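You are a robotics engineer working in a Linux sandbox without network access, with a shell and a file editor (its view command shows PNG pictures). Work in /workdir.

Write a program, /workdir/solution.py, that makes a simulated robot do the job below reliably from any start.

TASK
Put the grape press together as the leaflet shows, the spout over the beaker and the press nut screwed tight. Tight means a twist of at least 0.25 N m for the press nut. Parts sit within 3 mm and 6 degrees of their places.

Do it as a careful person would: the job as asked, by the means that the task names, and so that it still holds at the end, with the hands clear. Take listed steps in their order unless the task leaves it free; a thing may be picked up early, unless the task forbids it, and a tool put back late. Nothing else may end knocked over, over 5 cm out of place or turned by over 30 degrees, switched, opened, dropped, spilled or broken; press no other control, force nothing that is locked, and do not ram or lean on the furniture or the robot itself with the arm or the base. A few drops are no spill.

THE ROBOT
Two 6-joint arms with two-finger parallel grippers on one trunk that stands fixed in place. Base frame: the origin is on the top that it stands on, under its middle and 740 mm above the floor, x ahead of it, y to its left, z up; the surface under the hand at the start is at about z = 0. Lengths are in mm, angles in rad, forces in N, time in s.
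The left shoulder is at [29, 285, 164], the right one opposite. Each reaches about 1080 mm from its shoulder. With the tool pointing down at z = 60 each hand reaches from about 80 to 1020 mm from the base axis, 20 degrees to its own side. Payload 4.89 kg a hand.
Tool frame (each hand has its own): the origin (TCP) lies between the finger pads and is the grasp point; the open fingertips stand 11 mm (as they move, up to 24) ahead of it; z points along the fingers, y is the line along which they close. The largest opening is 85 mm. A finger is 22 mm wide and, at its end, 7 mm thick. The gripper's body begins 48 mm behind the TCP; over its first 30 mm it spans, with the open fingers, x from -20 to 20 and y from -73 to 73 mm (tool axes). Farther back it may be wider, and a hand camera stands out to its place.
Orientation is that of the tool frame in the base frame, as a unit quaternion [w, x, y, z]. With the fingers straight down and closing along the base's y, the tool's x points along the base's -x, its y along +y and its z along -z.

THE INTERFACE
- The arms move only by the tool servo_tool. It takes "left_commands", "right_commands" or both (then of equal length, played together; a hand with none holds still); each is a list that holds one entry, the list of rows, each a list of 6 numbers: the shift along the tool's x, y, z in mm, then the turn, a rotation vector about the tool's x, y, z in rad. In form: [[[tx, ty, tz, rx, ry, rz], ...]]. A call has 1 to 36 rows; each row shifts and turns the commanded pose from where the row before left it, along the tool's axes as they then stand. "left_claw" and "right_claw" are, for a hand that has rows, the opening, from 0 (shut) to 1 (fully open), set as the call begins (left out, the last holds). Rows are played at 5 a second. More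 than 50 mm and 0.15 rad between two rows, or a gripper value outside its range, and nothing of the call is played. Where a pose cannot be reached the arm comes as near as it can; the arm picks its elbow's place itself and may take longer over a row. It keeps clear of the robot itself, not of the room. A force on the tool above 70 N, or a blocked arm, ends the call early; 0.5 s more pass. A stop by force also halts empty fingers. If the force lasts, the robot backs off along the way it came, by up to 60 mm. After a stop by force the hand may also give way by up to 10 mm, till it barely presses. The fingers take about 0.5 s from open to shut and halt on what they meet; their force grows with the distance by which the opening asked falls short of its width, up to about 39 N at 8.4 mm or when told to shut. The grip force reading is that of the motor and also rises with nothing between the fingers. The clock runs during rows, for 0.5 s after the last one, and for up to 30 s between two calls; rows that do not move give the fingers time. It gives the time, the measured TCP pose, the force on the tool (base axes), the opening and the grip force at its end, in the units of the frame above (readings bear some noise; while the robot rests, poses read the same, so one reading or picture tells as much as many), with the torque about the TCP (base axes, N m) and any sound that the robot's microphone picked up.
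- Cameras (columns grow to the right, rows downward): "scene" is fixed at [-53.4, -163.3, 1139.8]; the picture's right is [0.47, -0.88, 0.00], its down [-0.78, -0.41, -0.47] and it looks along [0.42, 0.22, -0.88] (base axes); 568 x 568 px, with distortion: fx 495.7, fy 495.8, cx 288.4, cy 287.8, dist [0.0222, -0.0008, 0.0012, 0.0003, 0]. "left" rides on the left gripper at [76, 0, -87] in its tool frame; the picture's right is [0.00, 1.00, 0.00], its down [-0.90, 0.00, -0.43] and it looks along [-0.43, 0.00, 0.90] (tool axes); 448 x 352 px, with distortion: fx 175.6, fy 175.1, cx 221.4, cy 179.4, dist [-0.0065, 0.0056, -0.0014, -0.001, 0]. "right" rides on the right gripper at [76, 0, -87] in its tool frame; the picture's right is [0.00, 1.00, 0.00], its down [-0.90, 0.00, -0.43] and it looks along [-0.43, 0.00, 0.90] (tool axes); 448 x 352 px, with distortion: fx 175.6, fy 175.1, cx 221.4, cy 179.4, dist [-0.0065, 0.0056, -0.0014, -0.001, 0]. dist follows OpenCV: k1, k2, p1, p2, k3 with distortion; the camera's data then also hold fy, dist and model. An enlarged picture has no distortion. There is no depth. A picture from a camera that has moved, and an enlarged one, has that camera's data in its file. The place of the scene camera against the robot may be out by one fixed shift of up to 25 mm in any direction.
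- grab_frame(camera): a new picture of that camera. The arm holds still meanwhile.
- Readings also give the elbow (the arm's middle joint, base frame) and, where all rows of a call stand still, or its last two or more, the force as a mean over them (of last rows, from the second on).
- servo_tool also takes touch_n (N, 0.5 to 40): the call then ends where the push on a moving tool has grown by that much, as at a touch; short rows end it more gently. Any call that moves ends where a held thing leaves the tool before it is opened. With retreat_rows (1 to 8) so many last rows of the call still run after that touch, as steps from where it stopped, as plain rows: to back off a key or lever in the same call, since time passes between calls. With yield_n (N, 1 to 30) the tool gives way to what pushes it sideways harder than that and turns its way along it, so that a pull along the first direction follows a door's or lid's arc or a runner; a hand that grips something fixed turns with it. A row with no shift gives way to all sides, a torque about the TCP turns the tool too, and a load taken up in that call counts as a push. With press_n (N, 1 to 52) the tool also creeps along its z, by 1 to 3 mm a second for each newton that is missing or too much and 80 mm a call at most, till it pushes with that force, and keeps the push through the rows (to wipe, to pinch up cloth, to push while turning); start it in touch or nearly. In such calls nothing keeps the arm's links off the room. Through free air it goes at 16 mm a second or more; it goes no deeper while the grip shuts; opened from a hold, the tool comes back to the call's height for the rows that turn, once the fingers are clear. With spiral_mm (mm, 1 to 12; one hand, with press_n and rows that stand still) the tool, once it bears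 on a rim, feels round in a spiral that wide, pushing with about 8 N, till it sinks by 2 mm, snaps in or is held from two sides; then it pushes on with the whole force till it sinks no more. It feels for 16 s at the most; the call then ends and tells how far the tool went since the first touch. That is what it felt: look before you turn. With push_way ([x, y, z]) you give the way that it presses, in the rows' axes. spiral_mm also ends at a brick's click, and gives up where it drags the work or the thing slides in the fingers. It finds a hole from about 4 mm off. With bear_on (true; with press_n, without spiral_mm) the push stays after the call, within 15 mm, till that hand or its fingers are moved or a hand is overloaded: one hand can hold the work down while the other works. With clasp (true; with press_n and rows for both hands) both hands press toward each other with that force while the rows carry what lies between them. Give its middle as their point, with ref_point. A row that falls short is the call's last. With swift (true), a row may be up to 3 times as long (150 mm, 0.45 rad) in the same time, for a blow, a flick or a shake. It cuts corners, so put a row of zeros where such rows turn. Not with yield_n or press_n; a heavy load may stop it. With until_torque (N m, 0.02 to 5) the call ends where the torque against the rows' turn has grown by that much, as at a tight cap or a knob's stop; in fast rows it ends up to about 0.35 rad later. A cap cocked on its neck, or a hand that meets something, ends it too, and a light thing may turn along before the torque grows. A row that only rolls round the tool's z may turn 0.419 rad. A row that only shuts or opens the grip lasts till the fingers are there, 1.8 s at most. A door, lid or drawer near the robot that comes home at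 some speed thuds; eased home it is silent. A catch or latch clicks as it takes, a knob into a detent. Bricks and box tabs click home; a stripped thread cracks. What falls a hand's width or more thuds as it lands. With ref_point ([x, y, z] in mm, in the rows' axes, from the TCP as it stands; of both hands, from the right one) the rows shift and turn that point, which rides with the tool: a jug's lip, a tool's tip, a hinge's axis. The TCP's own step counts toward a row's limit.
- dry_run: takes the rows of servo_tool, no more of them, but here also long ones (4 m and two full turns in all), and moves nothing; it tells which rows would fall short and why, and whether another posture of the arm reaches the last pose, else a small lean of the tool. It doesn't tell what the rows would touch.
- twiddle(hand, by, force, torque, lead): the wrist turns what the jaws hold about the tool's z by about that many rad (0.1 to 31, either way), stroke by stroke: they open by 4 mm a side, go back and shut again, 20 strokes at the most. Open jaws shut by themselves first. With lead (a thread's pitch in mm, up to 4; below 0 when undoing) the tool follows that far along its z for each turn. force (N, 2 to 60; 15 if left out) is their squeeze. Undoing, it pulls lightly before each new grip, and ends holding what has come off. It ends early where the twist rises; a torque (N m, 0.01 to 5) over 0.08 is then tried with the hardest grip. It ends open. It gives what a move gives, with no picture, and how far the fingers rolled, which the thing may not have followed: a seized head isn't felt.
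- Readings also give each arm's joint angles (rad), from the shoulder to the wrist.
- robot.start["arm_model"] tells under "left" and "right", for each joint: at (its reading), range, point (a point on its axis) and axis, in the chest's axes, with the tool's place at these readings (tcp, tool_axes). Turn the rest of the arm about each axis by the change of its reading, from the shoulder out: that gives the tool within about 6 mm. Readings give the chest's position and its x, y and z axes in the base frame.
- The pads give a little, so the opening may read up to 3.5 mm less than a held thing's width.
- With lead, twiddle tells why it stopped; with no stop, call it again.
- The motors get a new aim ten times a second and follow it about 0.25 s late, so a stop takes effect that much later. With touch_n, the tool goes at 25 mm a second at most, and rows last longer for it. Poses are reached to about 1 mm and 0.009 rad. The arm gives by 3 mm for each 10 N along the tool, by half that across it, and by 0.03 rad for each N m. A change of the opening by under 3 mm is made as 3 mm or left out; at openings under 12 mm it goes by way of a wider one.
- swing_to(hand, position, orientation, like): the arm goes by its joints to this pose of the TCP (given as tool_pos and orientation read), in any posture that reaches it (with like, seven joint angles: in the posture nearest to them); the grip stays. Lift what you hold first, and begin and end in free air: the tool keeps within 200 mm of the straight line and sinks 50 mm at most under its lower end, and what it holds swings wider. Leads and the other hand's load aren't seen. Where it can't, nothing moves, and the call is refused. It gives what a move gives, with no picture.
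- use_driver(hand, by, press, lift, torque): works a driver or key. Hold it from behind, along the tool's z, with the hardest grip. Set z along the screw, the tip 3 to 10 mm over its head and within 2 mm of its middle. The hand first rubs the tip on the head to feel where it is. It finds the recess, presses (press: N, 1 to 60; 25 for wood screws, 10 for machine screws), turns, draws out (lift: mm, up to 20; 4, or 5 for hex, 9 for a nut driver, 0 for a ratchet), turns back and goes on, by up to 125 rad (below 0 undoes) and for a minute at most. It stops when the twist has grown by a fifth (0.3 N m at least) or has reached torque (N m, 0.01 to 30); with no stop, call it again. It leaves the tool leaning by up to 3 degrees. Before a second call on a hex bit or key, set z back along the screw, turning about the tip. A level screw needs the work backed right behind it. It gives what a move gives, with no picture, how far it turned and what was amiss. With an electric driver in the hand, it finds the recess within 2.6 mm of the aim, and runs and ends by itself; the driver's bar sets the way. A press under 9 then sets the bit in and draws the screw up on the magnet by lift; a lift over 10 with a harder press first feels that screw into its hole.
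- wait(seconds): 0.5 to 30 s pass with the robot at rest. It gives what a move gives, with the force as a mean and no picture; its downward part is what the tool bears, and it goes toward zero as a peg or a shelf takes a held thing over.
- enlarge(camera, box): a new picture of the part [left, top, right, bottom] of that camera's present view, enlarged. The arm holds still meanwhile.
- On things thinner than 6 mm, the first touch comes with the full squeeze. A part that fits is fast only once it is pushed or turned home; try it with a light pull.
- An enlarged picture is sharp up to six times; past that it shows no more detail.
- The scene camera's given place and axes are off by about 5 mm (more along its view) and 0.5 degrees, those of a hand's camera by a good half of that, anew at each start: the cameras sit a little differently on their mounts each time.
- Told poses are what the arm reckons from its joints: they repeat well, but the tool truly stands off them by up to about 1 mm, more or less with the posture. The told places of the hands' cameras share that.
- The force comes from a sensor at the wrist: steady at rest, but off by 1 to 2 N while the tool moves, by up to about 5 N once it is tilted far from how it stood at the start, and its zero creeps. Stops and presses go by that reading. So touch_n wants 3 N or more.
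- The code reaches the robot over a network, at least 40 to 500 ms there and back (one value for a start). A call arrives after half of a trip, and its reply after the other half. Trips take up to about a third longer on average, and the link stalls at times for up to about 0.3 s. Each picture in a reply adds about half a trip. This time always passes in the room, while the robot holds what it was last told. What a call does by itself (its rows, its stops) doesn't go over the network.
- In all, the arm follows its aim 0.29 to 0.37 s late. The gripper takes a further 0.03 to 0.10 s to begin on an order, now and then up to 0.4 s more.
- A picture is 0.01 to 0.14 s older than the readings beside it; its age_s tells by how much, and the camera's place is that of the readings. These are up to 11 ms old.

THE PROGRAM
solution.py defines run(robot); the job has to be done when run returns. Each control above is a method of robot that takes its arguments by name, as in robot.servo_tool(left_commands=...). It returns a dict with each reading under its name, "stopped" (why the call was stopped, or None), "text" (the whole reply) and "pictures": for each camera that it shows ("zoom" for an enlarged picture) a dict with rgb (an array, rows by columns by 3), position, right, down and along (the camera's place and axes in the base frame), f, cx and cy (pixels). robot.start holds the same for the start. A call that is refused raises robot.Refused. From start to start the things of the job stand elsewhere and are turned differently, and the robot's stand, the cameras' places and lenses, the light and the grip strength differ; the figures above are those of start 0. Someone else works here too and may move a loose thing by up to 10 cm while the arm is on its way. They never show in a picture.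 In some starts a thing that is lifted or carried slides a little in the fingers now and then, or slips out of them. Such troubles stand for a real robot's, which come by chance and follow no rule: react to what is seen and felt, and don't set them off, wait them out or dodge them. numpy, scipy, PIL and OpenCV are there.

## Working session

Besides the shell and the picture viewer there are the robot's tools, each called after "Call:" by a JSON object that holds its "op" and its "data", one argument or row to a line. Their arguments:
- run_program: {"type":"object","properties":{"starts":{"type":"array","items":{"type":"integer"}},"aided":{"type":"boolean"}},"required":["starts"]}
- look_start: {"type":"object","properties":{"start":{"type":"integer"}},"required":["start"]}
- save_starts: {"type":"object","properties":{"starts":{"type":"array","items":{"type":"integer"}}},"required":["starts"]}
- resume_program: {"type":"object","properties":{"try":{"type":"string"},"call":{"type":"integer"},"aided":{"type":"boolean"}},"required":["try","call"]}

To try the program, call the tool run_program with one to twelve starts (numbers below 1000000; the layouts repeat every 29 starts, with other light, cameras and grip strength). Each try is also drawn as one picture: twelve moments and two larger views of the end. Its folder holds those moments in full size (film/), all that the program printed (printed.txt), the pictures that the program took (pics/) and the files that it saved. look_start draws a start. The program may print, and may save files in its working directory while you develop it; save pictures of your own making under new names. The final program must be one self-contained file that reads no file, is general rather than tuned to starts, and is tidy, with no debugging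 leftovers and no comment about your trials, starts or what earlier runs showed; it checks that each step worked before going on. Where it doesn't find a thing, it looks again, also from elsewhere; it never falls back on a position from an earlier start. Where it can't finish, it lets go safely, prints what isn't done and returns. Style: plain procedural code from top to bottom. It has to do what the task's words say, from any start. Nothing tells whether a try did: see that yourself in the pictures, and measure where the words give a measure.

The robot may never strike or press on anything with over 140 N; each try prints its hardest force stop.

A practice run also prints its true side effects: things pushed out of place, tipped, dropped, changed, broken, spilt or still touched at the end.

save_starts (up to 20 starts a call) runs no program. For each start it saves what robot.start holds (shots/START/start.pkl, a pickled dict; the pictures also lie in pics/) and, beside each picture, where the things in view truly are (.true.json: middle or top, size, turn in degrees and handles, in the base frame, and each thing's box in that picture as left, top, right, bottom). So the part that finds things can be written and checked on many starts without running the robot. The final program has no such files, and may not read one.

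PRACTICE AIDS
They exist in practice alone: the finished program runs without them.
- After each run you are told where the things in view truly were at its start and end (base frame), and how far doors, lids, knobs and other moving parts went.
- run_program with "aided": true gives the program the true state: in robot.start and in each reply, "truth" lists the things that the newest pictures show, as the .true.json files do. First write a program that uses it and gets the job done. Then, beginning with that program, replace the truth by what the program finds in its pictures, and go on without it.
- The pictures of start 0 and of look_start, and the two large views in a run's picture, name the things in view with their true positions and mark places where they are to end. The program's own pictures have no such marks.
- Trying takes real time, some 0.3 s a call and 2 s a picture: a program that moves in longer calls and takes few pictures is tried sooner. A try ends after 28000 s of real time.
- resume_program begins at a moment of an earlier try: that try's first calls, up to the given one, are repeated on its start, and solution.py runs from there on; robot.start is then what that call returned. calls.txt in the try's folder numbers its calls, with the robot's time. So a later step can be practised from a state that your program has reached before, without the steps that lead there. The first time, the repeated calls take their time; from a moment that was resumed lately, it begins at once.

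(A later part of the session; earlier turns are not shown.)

```bash
cd /workdir && cat src/d_look.py
```

```text
# ---------------------------------------------------------------- looking

def take_picture(hand, box):
    reply = STATE["robot"].enlarge(camera=hand, box=[int(round(edge)) for edge in box])
    return make_view(hand, reply["pictures"]["zoom"], tool_pose(hand), opening_of(hand))


def look(hand, point, radius):
    """An enlarged picture of what lies within the radius of a point."""
    lens = STATE["lens"][hand]
    rows, columns = lens["rgb"].shape[:2]
    x, y, z = moved(inverse(camera_pose(hand, tool_pose(hand))), point)
    high = np.clip(lens["f"] * radius * length((x, y, z)) / z ** 2, rows / 12, rows / 2)
    wide = high * columns / rows
    column = np.clip(lens["cx"] + lens["f"] * x / z, wide, columns - wide)
    row = np.clip(lens["cy"] + lens["f"] * y / z, high, rows - high)
    return take_picture(hand, (column - wide, row - high, column + wide, row + high))


def overview(hand, x, y):
    """A wide picture of the table from high above this place."""
    park(other_hand(hand))
    travel(hand, shift(x, y, 400.0) @ DOWN, opening=FULL_OPENING)
    middle = STATE["lens"][hand]["cx"]
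    return take_picture(hand, (middle - 130, 0, middle + 130, 204))


def behind_press(hand, point, sight):
    """Whether the press hides a point beside it along this line of sight."""
    offset = (point - place_of(STATE["stand"][hand]))[:2]
    aside = [length(offset + sight[:2] * max(0.0, height - point[2]) / sight[2]) for height in (0, 100, 180)]
    return aside[0] > 70 and (aside[1] < min(100, aside[0]) or aside[2] < 85)


def look_down_on(hand, point, radius, earlier=(), slant=0.0):
    """Looks at a point from about this slant, and from well aside of the earlier views."""
    park(other_hand(hand))
    here, choices, point = tool_pose(hand), [], np.array(point, float)
    sights = [unit(place_of(camera_pose(view["hand"], view["tool"])) - point) for view in earlier]
    height, spread = max(VIEW_HEIGHT, point[2] + 90), max(0.42, 1.4 * slant)
    for dx, dy in np.mgrid[-200:201:40, -200:201:40].reshape(2, -1).T:
        for roll in {-2.3, -1.6, -0.8, 0.0, 0.8, 1.6, 2.3, round(roll_of(hand, here), 1)}:
            tool = tool_at(hand, (point[0] + dx, point[1] + dy, height), roll=roll)
            camera = camera_pose(hand, tool)
            x, y, z = moved(inverse(camera), point)
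            framed = abs(x) < 0.6 * z and max(-0.75 * z, 1.1 * radius - z) < y < 0.05 * z - 0.5 * radius
            if framed and strain(hand, tool) < MOST_STRAIN:
                sight = unit(place_of(camera) - point)
                cost = abs(np.arccos(sight[2]) - slant) + 3 * strain(hand, tool) + abs(roll - roll_of(hand, here)) / 8
                cost += apart(tool, here) / 1500 + behind_press(hand, point, sight)
                choices.append((cost + sum(5 * max(0.0, spread - length(sight - old)) for old in sights), tool))
    for _, tool in sorted(choices, key=lambda choice: choice[0])[:120:4]:
        if in_reach(hand, route(hand, here, tool)):
            travel(hand, tool, opening=FULL_OPENING)
            return look(hand, point, radius)
    raise RuntimeError("no viewpoint is in reach")


def look_around(hand, point, radius):
    """Views of a point from three sides."""
    views = []
    for _ in range(3):
        views.append(look_down_on(hand, point, radius, views, slant=0.35))
    return views


def press_bodies(hand, board=False):
    """The outlines of the press, of the beaker in its recess and maybe of the board, to be left out of a search."""
    names = [name for name, _ in STATE["fitted"]]
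    bodies = [np.vstack([circle(85 if "pan" in names else 62, z, 12)[0] for z in (65, 100)] +
                        [circle(70 if "stave" in names else 25, 205, 12)[0]])]
    if "beaker" in names:
        bodies.append(np.vstack([circle(38, z, 12)[0] for z in (15, 100)]) + [RECESS_X + 8, 0, 0])
    if board:
        bodies.append([(x, y, BOARD_TOP) for x in (-185, 105) for y in (-105, 105)])
    return [moved(STATE["stand"][hand], body) for body in bodies]


def find_stand():
    """Finds the stand roughly, from above: by its colours or, with parts on it, near where it was."""
    for x, y in ((350, 50), (450, 150), (330, 200), (450, -50)):
        view = overview("left", x, y)
        starts = [(shift(*pose[:2, 3]), 180, 12) for _, pose in spots("stand", view, [], 2)]
        for start, swing, reach in [(STATE["stand"]["left"], 42, 110)] if STATE["fitted"] else starts:
            guesses = [start @ turn(z=angle) for angle in np.radians(np.arange(-swing, swing, 6))]
            pose, score = best_fit("stand", guesses, [view], reach, (10, 10, 3, 0.002, 0.002, 0.1), keep=3)
            if support("stand", pose, view, fitted_parts(pose)[1:]) > (0.45 if STATE["fitted"] else 0.6):
                return shift(z=-pose[2, 3]) @ pose
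    raise RuntimeError("the press stand was not found")


def calibrate(hand, pose):
    """Looks at the stand from many sides, and solves for its pose and for the camera's place on the hand."""
    park(other_hand(hand))
    x, y, _ = place_of(pose)
    STATE["stand"][hand], wide, close = pose, [], []
    if not STATE["fitted"]:
        STATE["mount"][hand] = np.zeros(6)
    for dy, roll in ((110, 0.0), (0, -2.1), (0, 0.0), (0, 2.1), (-110, 0.0)):
        tools = [tool_at(hand, (x + dx, y + dy * side_of(hand), 280.0), roll=roll) for dx in (0, 40, 80)]
        tool = next((tool for tool in tools if in_reach(hand, [tool])), None)
        if tool is not None:
            travel(hand, tool, opening=FULL_OPENING)
            wide.append(look(hand, moved(pose, (0, 0, 100)), 135 if STATE["fitted"] else 95))
            if dy == 0:
                close.append(look(hand, moved(pose, (0, 0, 212)), 20))
    if len(close) < 2:
        raise RuntimeError("the stand is out of reach")
    loose = (10, 10, 0.3, 0.001, 0.001, 0.1)
    for views, reaches in ((wide, (24, 16, 10, 6, 4, 3)), (wide + close, (8, 5, 3, 3))):
        pose = refine("stand", pose, views, loose, reaches, fitted_parts(pose)[1:], calibrate=not STATE["fitted"])
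    if np.mean([support("stand", pose, view, fitted_parts(pose)[1:]) for view in wide]) < 0.5:
        raise RuntimeError("the stand could not be measured")
    STATE["stand"][hand] = pose


def measure_stand():
    """Finds the stand and measures it with both hands."""
    for tries_left in (2, 1, 0):
        try:
            calibrate("left", find_stand())
            return calibrate("right", STATE["stand"]["left"])
        except RuntimeError:
            if not tries_left:
                raise


def stand_is_there(hand, load=()):
    """Whether a new picture shows the stand where it was measured; load is what the hand holds."""
    stand = STATE["stand"][hand]
    view = look(hand, moved(stand, (-30, 0, 50)), 150)
    others = [*fitted_parts(stand)[1:], *load]
    pose, score = best_fit("stand", [stand], [view], 0, (5, 5, 0.3, 0.001, 0.001, 0.03), others)
    return score > 0.2 and apart(pose, stand) < 4


def find_wall():
    """The y of the table's left edge, where a wall may stand."""
    note_colour_cast(overview("left", 370, 330))
    rows, columns = STATE["lens"]["left"]["rgb"].shape[:2]
    view = take_picture("left", (columns / 2, 0, columns, rows / 2))
    grid = np.stack(np.mgrid[200:460:4.0, NEAREST_WALL - 40:800:4.0], -1)
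    table = plan_of(view, likeness(colour_features(view), "table"), grid, 0.0).mean(0)
    beyond = (table < 0.4 * table.max()) & (np.arange(len(table)) > np.argmax(table))
    return max(NEAREST_WALL, grid[0, np.argmax(beyond), 1] - 5)


def note_loose_parts(hand, view):
    """Keeps the places of the parts that lie about in a view, to stay clear of them."""
    middle = place_of(camera_pose(hand, view["tool"]))[:2]
    seen = [part for part in STATE["loose"] if length(part[2][:2, 3] - middle) > 230]
    left = [name for name, _ in STEPS[1 + len(STATE["fitted"]):] if name in LOOKS]
    for name in set(left):
        for score, pose in spots(name, view, press_bodies(hand, board=True), left.count(name)):
            pose, limbs = shift(*pose[:2, 3], MAT_TOP), {"pan": SPOUT, "nut": NUT_BAR}.get(name)
            if score > 1:
                seen.append((score, name, red_way(view, pose, np.arange(0, 6.3, 0.1), limbs) if limbs else pose))
    STATE["loose"] = []
    for score, name, pose in sorted(seen, key=lambda part: -part[0]):
        if name in left and all(apart(pose, part[2]) > 40 for part in STATE["loose"]):
            STATE["loose"].append((score, name, pose))
            left.remove(name)


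def note_mat(hand, view):
    """Keeps the outline of the mat on a hand's side, and its bare spots, each with the radius that is clear."""
    grid = plan_grid(view)
    mat = plan_of(view, likeness(colour_features(view), "mat"), grid, MAT_TOP) > 0.05
    mat &= side_of(hand) * (grid[..., 1] - STATE["stand"][hand][1, 3]) > 0
    room = 2 * cv2.distanceTransform(mat.astype(np.uint8), cv2.DIST_L2, 3)
    seen = [(float(room[peak]), shift(*grid[peak], MAT_TOP)) for peak in peaks_of(room, grid, 6) if room[peak] > 35]
    if seen:
        solid = cv2.morphologyEx(mat.astype(np.uint8), cv2.MORPH_OPEN, np.ones((5, 5), np.uint8)) > 0
        STATE["clear"][hand] = seen
        STATE["mats"][hand] = cv2.boxPoints(cv2.minAreaRect(grid[solid].astype(np.float32)))


def guesses_at(name, rough):
    """Poses in which a part may lie about a rough pose: upright, propped on an edge, or on its side."""
    tilts = {"pan": (), "nut": (), "washer": (0.25,), "hoop": (0.2,), "plate": (0.3, 2.1), "strainer": (0.3,),
             "block": (0.25, 0.5, 1.57), "beaker": (0.25, 0.5, 1.57)}[name]
    turns = [turn(z=np.radians(a)) for a in {"pan": range(0, 36, 6), "nut": range(0, 180, 8)}.get(name, (0,))]
    turns += [turn(z=np.radians(a)) @ turn(x=tilt) for tilt in tilts for a in range(0, 360, 30 if tilt < 1 else 15)]
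    if name == "nut":
        turns += [each @ turn(x=side) for each in turns for side in (1.57, -1.57)]
    x, y, half = *rough[:2, 3], SIZES[name][1] / 2
    return [shift(x, y, foot + half) @ each @ shift(z=-half) for each in turns for foot in (MAT_TOP, 2.0, MAT_TOP + 11)]


def measure(hand, name, rough):
    """The pose of a part near a rough pose from two close views, and its support."""
    if rough[1, 3] * side_of(hand) < -100:
        hand = other_hand(hand)
    others, loose = [*fitted_parts(STATE["stand"][hand]), ("bars", STATE["rack"])], (10, 10, 5, 0.15, 0.15, 0.15)
    radius = max(SIZES[name][0], SIZES[name][1] / 2)
    views = [look_down_on(hand, place_of(rough), radius + 35)]
    pose, score = best_fit(name, guesses_at(name, rough), views, 35, loose, others)
    if score < 0.3:
        return pose, score
    rough = shift(*middle_of(name, pose))
    views.append(look_down_on(hand, place_of(rough), radius + 22, views))
    pose, score = best_fit(name, [pose] + guesses_at(name, rough), views, 8, loose, others, keep=10)
    if name == "pan":
        pose, score = best_fit(name, [red_way(views[1], pose, SOCKET_ANGLES, SPOUT)], views, 0, loose, others)
    if name == "nut":
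        flipped = turned_about(pose, moved(pose, NUT_BAR).mean(0), np.pi * pose[:3, 0])
        pose, score = max((pose, score), best_fit(name, [flipped], views, 4, loose, others), key=lambda fit: fit[1])
    return pose, score


def survey_side(hand, x, y):
    """An overview of a hand's side of the table, with notes taken of what lies there."""
    view = overview(hand, x, side_of(hand) * y)
    note_loose_parts(hand, view)
    note_mat(hand, view)
    return view


def sightings(name, hand):
    """Yields (hand, rough pose) for where a part may lie: on this hand's side of the table first, doubtful ones last."""
    doubtful = []
    for hand in (hand, other_hand(hand)):
        for x, y in ((370, 330), (520, 260), (370, 60), (400, 420)):
            for score, rough in spots(name, survey_side(hand, x, y), press_bodies(hand), 2):
                score *= 1.0 if rough[0, 3] < WORK_DEPTH + 70 else 0.5
                if score > 0.6:
                    yield hand, rough
                else:
                    doubtful.append((score, hand, rough))
    for _, hand, rough in sorted(doubtful, key=lambda sighting: -sighting[0])[:8]:
        yield hand, rough


def find_part(name, hand):
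    """The pose of a part that lies about."""
    fits = []
    for hand, rough in sightings(name, hand):
        try:
            fits.append(measure(hand, name, rough))
        except RuntimeError as trouble:
            print(f"{name}: {trouble}")
        if any(score > 0.55 for _, score in fits):
            break
    pose, score = max(fits, key=lambda fit: fit[1], default=(None, 0.0))
    if score < 0.4:
        raise RuntimeError(f"the {name} was not found")
    return pose


def find_rack():
    """Finds the rack, taking every slot to hold a stave. Gives the hand that saw it."""
    loose = (15, 15, 0.5, 0.002, 0.002, 0.1)
    for hand, (x, y) in itertools.product(HANDS[::-1], ((470, 230), (560, 330), (400, 130))):
        view = overview(hand, x, side_of(hand) * y)
        guesses = rack_guesses(view, press_bodies(hand, board=True)) + ([] if STATE["rack"] is None else [STATE["rack"]])
        fits = [best_fit(name, guesses, [view], 35, loose, keep=3) for name in ("rack", "bars")]
        rack, score = max(fits, key=lambda fit: fit[1])
        if score > 0.45:
            STATE["rack"], STATE["staves"] = rack, [rack @ shift(*place) for place in RACK_PLACES]
            return hand
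    raise RuntimeError("the rack of staves was not found")


def staves_missing():
    fitted = [name for name, _ in STATE["fitted"]].count("stave")
    return fitted + len(STATE["staves"]) + len(STATE["strays"]) < len(RACK_PLACES)


def stave_in_slot(views, slot):
    """The pose of the stave that stands or leans in a slot of the rack, or None."""
    leans = itertools.product(np.arange(-0.14, 0.15, 0.014), np.arange(-0.09, 0.1, 0.03), (-1, 0, 1))
    guesses = np.array([slot @ shift(0, aside, 9) @ turn(x, y) @ shift(z=41) for x, y, aside in leans])
    scores, bars = stave_scores(views, guesses[:, :3, 3], guesses[:, :3, :3]), [("bars", STATE["rack"])]
    pose = refine("stave", guesses[np.argmax(scores)] @ shift(z=-50), views, (0.9, 0.9, 0.3, 0.01, 0.01, 0.005), (4, 3, 3), bars)
    return pose if scores.max() * np.median([support("stave", pose, view, bars) for view in views]) > 0.1 else None


def resting_poses(pose):
    """The poses in which a nearly level stave lies flat or on its edge on the table, a mat, the board or the rack."""
    under = cells(moved(pose, [(0, 0, z) for z in range(10, 91, 5)]))
    ground = max(ground_map(0.0)[under].max(), height_map([("bars", STATE["rack"])])[under].max(),
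                 min(height_map([("stand", STATE["stand"]["right"])])[under].max(), BOARD_TOP))
    level = shift(*middle_of("stave", pose)[:2], ground) @ turn(z=np.arctan2(pose[1, 2], pose[0, 2])) @ turn(y=np.pi / 2)
    return [shift(z=half) @ level @ turn(z=roll) @ shift(z=-STAVE_SIZE[2] / 2)
            for half, roll in zip(STAVE_SIZE / 2, (0, np.pi / 2)) if abs(pose[2, 2]) < 0.1]


def nearer_hand(place):
    return "left" if place[1] > 150 else "right"


def note_stray(middle):
    """Looks closely for a stave about this point that is not known yet. Keeps its pose, and tells whether there is one."""
    hand = nearer_hand(middle)
    views, things = look_around(hand, middle, 80), fitted_parts(STATE["stand"][hand]) + loose_things()
    others = [thing for thing in things if thing[0] in ("stand", "pan", "stave", "bars")]
    score, pose = stray_staves(views, things)[0]
    fits = [(0.0, refine("stave", pose, views, (2, 2, 2, 0.03, 0.03, 0.03), (4, 3, 3), others))]
    fits += [(0.06, refine("stave", rest, views, (2, 2, 0.3, 0.004, 0.004, 0.03), (6, 4, 3), others)) for rest in resting_poses(pose)]
    fits = [([bonus + support("stave", pose, view, others) for view in views], pose) for bonus, pose in fits]
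    supports, pose = max(fits, key=lambda fit: sum(fit[0]))
    found = score > 0.35 and np.median(supports) > 0.5
    STATE["strays"] += [pose] * int(found)
    return found


def note_strays(views):
    """Searches wide views for the staves that are missing."""
    while staves_missing():
        likely = stray_staves(views, fitted_parts(STATE["stand"][views[0]["hand"]]) + loose_things())
        if not any(score > 0.25 and note_stray(middle_of("stave", rough)) for score, rough in likely):
            break


def take_stock():
    """Looks anew where the staves are that are not fitted yet: in the rack, or wherever they have fallen."""
    views = look_around(find_rack(), moved(STATE["rack"], (0, 0, 60)), 170)
    for view in views:
        add_clues(view, [("bars", STATE["rack"])])
    STATE["staves"] = [pose for slot in STATE["staves"] if (pose := stave_in_slot(views, slot)) is not None]
    earlier, STATE["strays"] = STATE["strays"], []
    if staves_missing():
        survey_side("right", 370, 330)
    for pose in earlier:
        if staves_missing():
            note_stray(middle_of("stave", pose))
    note_strays(views)
    near = [STATE["released"][:2], STATE["stand"]["right"][:2, 3]]
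    far = sorted(itertools.product((260, 450, 600), range(-500, 401, 180)), key=lambda place: length(place - near[0]))
    for index, place in enumerate(near + far):
        if staves_missing() and (index < len(near) or not STATE["staves"] + STATE["strays"]):
            try:
                note_strays(look_around(nearer_hand(place), (*place, 50), 170))
            except RuntimeError as trouble:
                print(f"stave: {trouble}")


def find_staves(in_doubt):
    """The poses of the staves that may be taken next. Any that has fallen into the press has to come out first."""
    if in_doubt or not STATE["staves"]:
        take_stock()
    if not STATE["staves"] + STATE["strays"]:
        raise RuntimeError("a stave that is missing from the rack was not found")
    middles = [moved(inverse(STATE["stand"]["right"]), middle_of("stave", pose)) for pose in STATE["strays"]]
    on_press = [pose for pose, middle in zip(STATE["strays"], middles) if length(middle[:2]) < 100 and middle[2] > PLATFORM_TOP]
    return on_press or STATE["staves"] + STATE["strays"]
```

```bash
cd /workdir && sed -n 1,330p src/e_job.py
```

```text
# ---------------------------------------------------------------- gripping

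def grips(point, width, reach, leans=(0.0,), spins=(0,), cants=(0.0,), cost=0.0):
    """Grips at a point of a part, with its width there and how far the pads reach past the point.

    The tool leans about the line along which it closes, is canted across that, and spins about the part's axis.
    """
    return [{"grip": turn(z=np.radians(spin)) @ shift(*point) @ turn(x=cant) @ turn(y=lean) @ DOWN
             @ shift(z=reach - fingertip(width)), "width": width, "reach": reach, "cost": cost}
            for lean in leans for spin in spins for cant in cants]


def both_ways(*angles):
    return [way * angle for angle in angles for way in (1, -1)]


def corner_grips(width, spin, depth, cost):
    """Grips on a lying stave, with which a corner of the pads comes this far past its middle."""
    return [each for z in (82, 65, 45, 20) for lean in both_ways(0.5, 0.7, 0.85, 1.0, 1.25, 1.57)
            for each in grips((np.sign(lean) * (11 * np.cos(lean) - depth), 0, z - 11 * abs(np.sin(lean))),
                              width, 0, (lean,), (spin,), cost=cost)]


# The grips that take a part to its seat. The pan is not gripped near its spout.
GRIPS = {
    "beaker": grips((0, 0, 46), 52, 26, (0, *both_ways(0.3, 0.6, 1.1))),
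    "pan": [each for y in (78, -78) for each in grips((0, y, 25), 3.3, 17.5, spins=range(0, 360, 36))
            if each["grip"][0, 3] < 60],
    "strainer": grips((0, 0, 17), 24, 7.7, (-0.7, 0.96)),
    "stave": grips((0, 0, 100), 9, 11),
    "hoop": [each for y in (55, -55) for each in grips((0, y, 18), 18, 11, (0.5, 0.65, 0.8, -0.5))],
    "plate": grips((0, 0, 55), 32, 12),
    "block": grips((0, 0, 22), 50, 14, (0, *both_ways(0.25, 0.45))),
    "washer": grips((0, 0, 5), 40, 4.4) + [each for way in (1, -1)
                                           for each in grips((-4 * way, 0, 5), 40, 3, (0.3 * way, 0.55 * way))],
    "nut": grips((0, 0, 24), 30, 14, (0, *both_ways(0.45, 0.9)), (0, 25, -25)),
}

# Grips that only serve to bring an awkwardly lying part to a better place.
STOPGAPS = {
    "beaker": grips((0, 0, 25), 52, 8, both_ways(0.5, 0.9, 1.3)),
    "pan": [],
    "strainer": grips((0, 0, 17), 24, 9, (0, *both_ways(0.35))),
    "stave": grips((0, 0, 100), 9, 11, (0, *both_ways(0.3))) + grips((0, 0, 100), 26, 12, (0, *both_ways(0.3)), (90,))
    + corner_grips(26, 90, 3, 1.0) + corner_grips(26, 90, 9, 0.3) + corner_grips(9, 0, -6, 1.5) + corner_grips(9, 0, 6, 0.3),
    "hoop": [each for y in (55, -55) for each in grips((0, y, 18), 18, 11, (0, 0.25, -0.25, 1.0, -0.8))],
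    "plate": grips((0, 0, 55), 32, 16, both_ways(0.4, 0.8)) + grips((0, 0, 40), 32, 8, both_ways(1.3, 1.57)),
    "block": grips((0, 0, 22), 50, 12, both_ways(0.65, 0.85, 1.05)) + grips((0, 0, 11), 50, 6, both_ways(1.2, 1.57)),
    "washer": [each for way in (1, -1) for each in grips((-4 * way, 0, 5), 40, 2, (0.8 * way,))],
    "nut": [each for x in (32, -32) for each in grips((x, 0, 21), 10, 11, (0, *both_ways(0.4)))
            + grips((x, 0, 15.6), 10, 4, (0, *both_ways(0.3)), cants=both_ways(0.6, 0.95, 1.2))]
    + grips((0, 0, 12), 24, -5, (0, *both_ways(0.3)), cants=both_ways(1.45, 1.57, 1.7), cost=1)
    + grips((0, 0, 12), 24, 4, (0, *both_ways(0.5)), cants=both_ways(1.57)),
}


def way_up(tool):
    """The way that leads up between the pads."""
    return unit([0, 0, 1] - tool[2, 1] * tool[:3, 1])


def count_alike(pose, others):
    return sum(apart(pose, other) < 25 and angle_between(pose, other) < 0.33 for other in others)


def slant_of(tool):
    return np.pi - tilt_of(tool)


def reach_cost(hand, tool):
    return length(place_of(tool) - STATE["shoulder"][hand]) / 300


def cost_of(hand, tool, held, maps):
    """How awkward a pose of the tool is: 0 with plenty of room, 20 and more where it would hit something."""
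    if slant_of(tool) > 1.27 or (effort := strain(hand, tool)) > MOST_STRAIN:
        return 20.0
    points = hand_points(hand, tool, held)
    where = cells(points)
    beyond = points[points[:, 2] < UNKNOWN_TOP, 0].max(initial=0.0) - max(tool[0, 3] + 25, WORK_DEPTH)
    return (sum(cost for heights, cost in maps if (points[:, 2] < heights[where]).any()) + 3 * effort
            + max(0.0, beyond) / 40 + abs(roll_of(hand, tool)) / 10 + 2 * count_alike(tool, STATE["tried"]))


def spare_seats(name, pose, grip, heights):
    """Poses in which a part may be set aside on a mat with a grip, each with a cost.

    It goes upright, or so nearly upright that it settles on its foot, or on its side if it lies so already.
    """
    seats, axis = [], unit(np.cross(grip[:3, 2], (0, 0, -1)) + 0.001 * grip[:3, 1])
    for tilt in (0.0, 1.57) if name == "stave" else (0.0, 0.35, 1.57) if tilt_of(pose) > 1 else (0.0, 0.35):
        lying = turn(*tilt * axis)
        lying = shift(*-middle_of(name, lying)[:2], -moved(lying, BODIES[name])[:, 2].min()) @ lying
        for (room, spot), angle in itertools.product(STATE["clear"]["left"] + STATE["clear"]["right"], AROUND[::2]):
            seat = spot @ turn(z=np.radians(angle)) @ lying
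            if heights[cells(moved(seat, BODIES[name][::7]))].max() < MAT_TOP + 3:
                seats.append((3 * tilt + 60 / room, seat))
    return seats


def moves_for(hand, name, pose, seat):
    """The ways for a hand to take a part, each with its cost and with the seats that suit it best.

    They lead to the part's seat on the stand or, if seat is None, to a spare one.
    """
    press, things, direct = fitted_parts(STATE["stand"][hand]), loose_things((name, pose)), seat is not None
    heights = height_map(press + things)
    taking = margin_maps(heights, ground_map(moved(pose, BODIES[name])[:, 2].min()))
    putting = margin_maps(height_map(things) if direct and name != "beaker" else heights, MAT_TOP)
    poses = [pose] + [pose @ shift(z=SIZES[name][1]) @ turn(x=np.pi)] * (name in REVERSIBLE)
    poses = [each @ turn(z=np.radians(angle)) for each in poses for angle in SAME_TURNS.get(name, AROUND)]
    moves = []
    for way in GRIPS[name] if direct else STOPGAPS[name]:
        grip, fingers = way["grip"], finger_points(way["width"] + LEEWAY[name][0])
        takes = [(cost, each) for each in poses if (cost := cost_of(hand, each @ grip, fingers, taking)) < 20]
        if not takes:
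            continue
        if direct:
            ends = [(0.0, STATE["stand"][hand] @ seat @ turn(z=np.radians(angle))) for angle in SEAT_TURNS.get(name, AROUND)]
        else:
            ends = spare_seats(name, pose, grip, heights)
        ends = [(cost + cost_of(hand, end @ grip, fingers, putting) + 2 * slant_of(end @ grip), end) for cost, end in ends]
        seats = []
        for cost, end in sorted(ends, key=lambda each: each[0]):
            if cost < 20 and len(seats) < 3 and all(angle_between(end, other) + apart(end, other) / 100 > 0.6 for _, other in seats):
                seats.append((cost, end))
        for cost, lying in takes if seats else []:
            cost += way["cost"] + seats[0][0] + reach_cost(hand, lying @ grip)
            moves.append({**way, "cost": cost if direct else cost + 4 + slant_of(lying @ grip) ** 2, "hand": hand, "name": name,
                          "pose": lying, "direct": direct, "seats": [end for _, end in seats]})
    return moves


def pushing_poses(point, way):
    """Poses of the tool, upright and leaning, in which the shut fingertips push along a way against a low point."""
    poses, leans = [], [(0.0, 0.0), *[each for lean in both_ways(0.3, 0.6) for each in ((lean, 0.0), (0.0, lean))]]
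    for spin, lean in itertools.product(np.arctan2(way[1], way[0]) + np.arange(4) * np.pi / 2, leans):
        pose = turn(z=spin) @ turn(*lean) @ DOWN
        tips = moved(pose, finger_points(0))
        lowest = tips[tips[:, 2] < tips[:, 2].min() + 0.1].mean(0)
        ahead = ((tips[tips[:, 2] < lowest[2] + 5.5] - lowest) @ way).max()
        poses.append(shift(*point - lowest - ahead * way) @ pose)
    return poses


def pushes_for(hand, pose):
    """The ways for a hand to push a flat stave with shut fingers to where there is room to grip it."""
    def overlap(away):
        core = moved(away @ pose, BODIES["stave"] * [0.6, 1, 0.94] + [0, 0, 3])
        return np.mean(heights[cells(core)] > middle[2])

    middle, along = middle_of("stave", pose), unit(pose[:3, 2] * [1, 1, 0])
    heights = height_map(fitted_parts(STATE["stand"][hand]) + loose_things(("stave", pose)))
    heights = np.maximum(heights, np.where(ground_map(0.0) > middle[2], MAT_TOP, -100.0).astype(np.float32))
    maps, moves = margin_maps(heights, middle[2] - STAVE_SIZE[1] / 2), []
    shut, spread = finger_points(0), finger_points(STAVE_SIZE[0] + LEEWAY["stave"][0])
    # The fingertips go by touch, so they need no margin and may enter a narrow gap.
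    shut[shut[:, 2] > 0, :2] *= 0.7
    grips_after = [end @ way["grip"] for way in corner_grips(26, 90, 3, 0.0)[:6]
                   for end in (np.eye(4), shift(z=STAVE_SIZE[2]) @ turn(x=np.pi))]
    for half in both_ways(along * STAVE_SIZE[2] / 2, np.cross(along, (0, 0, STAVE_SIZE[0] / 2))):
        tools = pushing_poses(middle - half - [0, 0, 2], unit(half))
        efforts = [cost_of(hand, shift(*-RUN_UP * unit(half)) @ tool, shut, maps) for tool in tools]
        for distance in range(20, 261, 20):
            away = shift(*distance * unit(half))
            x, y, _ = moved(away, middle)
            if overlap(away) > overlap(np.eye(4)) + 0.01 or x > WORK_DEPTH + 130 or abs(y) > max(400, abs(middle[1])):
                break
            efforts = [max(effort, cost_of(hand, away @ tool, shut, maps)) for effort, tool in zip(efforts, tools)]
            after = min(cost_of(taker, away @ pose @ grip, spread, maps) for taker in HANDS for grip in grips_after)
            moves += [{"cost": 12 + effort + after + slant_of(tool) + distance / 100 + reach_cost(hand, tool), "hand": hand,
                       "name": "stave", "pose": pose, "grip": inverse(pose) @ tool, "width": 0, "direct": False,
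                       "seats": [away @ pose]} for effort, tool in zip(efforts, tools) if max(effort, after) < 20]
    return moves


def moves_in_order(name, poses, seat):
    """Yields the ways to take a part that lies in one of these poses, the best first.

    Stopgaps are only worked out where no easy way serves.
    """
    awkward = []
    for pose in [] if seat is None else poses:
        moves = sorted([move for hand in HANDS for move in moves_for(hand, name, pose, seat)], key=lambda move: move["cost"])
        yield from [move for move in moves if move["cost"] < 8]
        awkward += [move for move in moves if move["cost"] >= 8]
    if name == "stave" and awkward:
        poses = [pose for pose in poses if abs(pose[2, 2]) < 0.98]
    for pose, hand in itertools.product(poses, HANDS):
        awkward += moves_for(hand, name, pose, None)
        if name == "stave" and abs(pose[2, 1]) > 0.93:
            awkward += pushes_for(hand, pose)
    yield from sorted(awkward, key=lambda move: move["cost"])


def plan_move(name, poses, seat):
    """The best of all ways to take a part that a dry run finds in reach, with the seat that it leads to."""
    refused = {hand: [] for hand in HANDS}
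    for move in moves_in_order(name, poses, seat):
        hand, grip, tool = move["hand"], move["grip"], move["pose"] @ move["grip"]
        if len(refused[hand]) < 60 and not count_alike(tool, refused[hand]):
            park(other_hand(hand))
            way = route(hand, tool_pose(hand), shift(*HOVER * way_up(tool)) @ tool)
            way += [shift(-5, y, -3) @ tool for y in (-5, 5)]
            for end in move["seats"] if in_reach(hand, way) else []:
                put, room = end @ grip, 18 if name == "stave" else 6
                about = [shift(x, y, 35) @ put for x, y in ((-room, room), (room, 0), (-room, -room))]
                if in_reach(hand, way + route(hand, tool, put, (name, inverse(grip))) + about):
                    STATE["tried"] += [tool, put]
                    return {**move, "seat": end}
            refused[hand].append(tool)
    raise RuntimeError("neither hand can take it")


def draw_clear(hand, name, pose):
    """Draws a held part out from under the pan or the collar at an arm's foot; gives its new pose."""
    points = moved(pose, BODIES[name])
    eaves = [(shoulder, COLLAR_RADIUS) for shoulder in STATE["shoulder"].values()]
    eaves += [(place_of(STATE["stand"][hand]), PAN_RADIUS)] * bool(points[:, 2].min() < PLATFORM_TOP - 15)
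    up = pose[:3, 2] if name != "stave" and tilt_of(pose) < 0.7 else np.array([0.0, 0.0, 1.0])
    for centre, radius in eaves:
        under = radius + 6 - np.linalg.norm((points - centre)[:, :2], axis=1).min()
        if under > 0:
            out = (middle_of(name, pose) - centre) * [1, 1, 0]
            raised, drawn = shift(*2 * up), shift(*under * unit(out - (out @ up) * up))
            go(hand, raised @ tool_pose(hand), drawn @ raised @ tool_pose(hand), step=3.0)
            return drawn @ pose
    return pose


def forget(name, pose):
    """Strikes a part from the things that lie about."""
    STATE["loose"] = [part for part in STATE["loose"] if not same_thing(part[1:], (name, pose))]
    for staves in ("staves", "strays"):
        STATE[staves] = [stave for stave in STATE[staves] if not same_thing(("stave", stave), (name, pose))]


def push(move):
    """Sets the shut fingertips down behind a flat stave, and pushes it along just above the ground."""
    hand, tool, end = move["hand"], move["pose"] @ move["grip"], move["seat"] @ move["grip"]
    start = shift(*RUN_UP * unit(place_of(tool) - place_of(end))) @ tool
    travel(hand, shift(z=HOVER) @ start, opening=0.0)
    settle(hand, shift(z=15) @ start)
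    touched = feel(hand, shift(z=-6) @ start, 2.0, 4.0)
    above = tool_pose(hand)[2, 3] - start[2, 3] + 2.5 if touched else 0.0
    if above > 4.5:
        raise RuntimeError("the fingers found no room behind the stave")
    go(hand, shift(z=above) @ start)
    forget("stave", move["pose"])
    feel(hand, shift(z=above) @ end, 5.0, 12.0)
    go(hand, shift(z=25) @ start @ inverse(tool) @ tool_pose(hand), step=8.0)


def pick_up(move):
    """Takes a part and lifts it clear."""
    hand, name, pose, grip, width, reach = (move[key] for key in ("hand", "name", "pose", "grip", "width", "reach"))
    opening, up = width + LEEWAY[name][0], way_up(pose @ grip)
    travel(hand, shift(*HOVER * up) @ pose @ grip, opening=opening)
    standing = name == "stave" and tilt_of(pose) < 0.2
    radius, half = SIZES[name][0], SIZES[name][1] / 2
    view = look(hand, moved(pose, (0, 0, 80 if standing else half)), min(radius if standing else max(radius, half), 85) + 20)
    loose = (3, 3, 0.3, 0.01, 0.01, 0.01) if name == "stave" else (3, 3, 0.7, 0.01, 0.01, 0.02)
    pose, score = best_fit(name, [pose], [view], 4, loose, [("bars", STATE["rack"])])
    if score < 0.3:
        raise RuntimeError(f"the {name} is no longer where it was")
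    settle(hand, shift(*(max(reach, 9) + 10) * up) @ pose @ grip)
    if feel(hand, pose @ grip, 4.0, 5.0):
        if apart(tool_pose(hand), pose @ grip) > max(4, reach / 2):
            raise RuntimeError(f"the fingers met something beside the {name}")
        # The fingertips come forward as they shut.
        go(hand, shift(*(fingertip(width) - fingertip(opening) + 0.5) * up) @ tool_pose(hand))
        grip = inverse(pose) @ tool_pose(hand)
    set_opening(hand, 0.0)
    if not max(width - 5, 1.5) < opening_of(hand) < width + 3:
        raise RuntimeError(f"the fingers missed the {name}")
    forget(name, pose)
    STATE["load"], STATE["taken"] = (name, inverse(grip)), pose
    STATE["taken"] = draw_clear(hand, name, pose)
    go(hand, shift(*25 * up) @ tool_pose(hand), step=8.0)


def in_hand(hand):
    """Measures the part between the fingers, where it may have slid. Gives its pose in the tool frame, and the view."""
    (name, held), tool = STATE["load"], tool_pose(hand)
    radius, half = SIZES[name][0], SIZES[name][1] / 2
    view = look(hand, moved(tool @ held, (0, 0, half)), min(np.hypot(radius, half), 85) + 12)
    down, by_rim = -tool[2, :3], name in ("pan", "hoop")
    sags = [angle * unit(np.cross(place_of(held), down)) for angle in np.arange(0, 0.21, 0.05)] if by_rim else [np.zeros(3)]
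    flat = name == "stave" and held[2, 2] < -0.99
    loose = (2, 0.3, 2, 0.004, 0.1, 0.002) if flat else (2, 2, 4, 0.1, 0.1, 0.03) if by_rim else (2, 1, 2, 0.03, 0.1, 0.03)

    def fit(slides, asides, swings):
        guesses = [turned_about(shift(*(slide * down + [aside, 0, 0])) @ held, (0, 0, 18), sag + [0, swing, 0])
                   for slide, aside, swing, sag in itertools.product(slides, asides, swings, sags)]
        return best_fit(name, guesses, [{**view, "tool": np.eye(4)}], 0, loose)

    pose, score = fit((0, 3, 6), (0, -2, 2), (0,))
    if score < 0.7:
        wide_pose, wide_score = fit((0, 4, 8), (0, -4, 4), np.arange(-0.5, 0.51, 0.1))
        if wide_score > max(score + 0.08, 0.55):
            pose, score = wide_pose, wide_score
    if score < 0.42:
        raise RuntimeError(f"the {name} is not seen in the fingers")
    if name != "stave" and (length(pose[:3, 2] - held[:3, 2]) > 0.25 or (not by_rim and apart(pose, held) > 10)):
        raise RuntimeError(f"the {name} has turned or slid in the fingers")
    return pose, view


# ---------------------------------------------------------------- putting in place

def socket_seat(hand, seat, view, stave):
    """A stave's seat corrected by a new sight of the pan, which has some play on the stand."""
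    others = fitted_parts(STATE["stand"][hand])
    _, known = others.pop([name for name, _ in others].index("pan"))
    guesses, loose = [known @ turn(z=angle) for angle in (0, -0.02, 0.02)], (0.5, 0.5, 0.2, 0.001, 0.001, 0.02)
    pose, score = best_fit("pan", guesses, [view], 0, loose, others + [("stave", stave)])
    return pose @ inverse(known) @ seat if score > 0.4 else seat


def lower(hand, seat, entry):
    """Brings the held part down to its seat; entry is the height above that at which it meets its guide."""
    def height():
        return tool_pose(hand)[2, 3] - seated[2, 3]

    name, held = STATE["load"]
    goal, slack = entry - 12 if entry > 20 else 0.0, 6.5 if name in ("hoop", "washer") else 2.5
    hover = shift(z=entry + 12 + (25 if name in ("pan", "hoop") else 0))
    if name == "stave":
        # Outside of the ring, the stave's foot is not hidden by its neighbours.
        hover = shift(*15 * unit((seat - STATE["stand"][hand])[:2, 3])) @ hover
```

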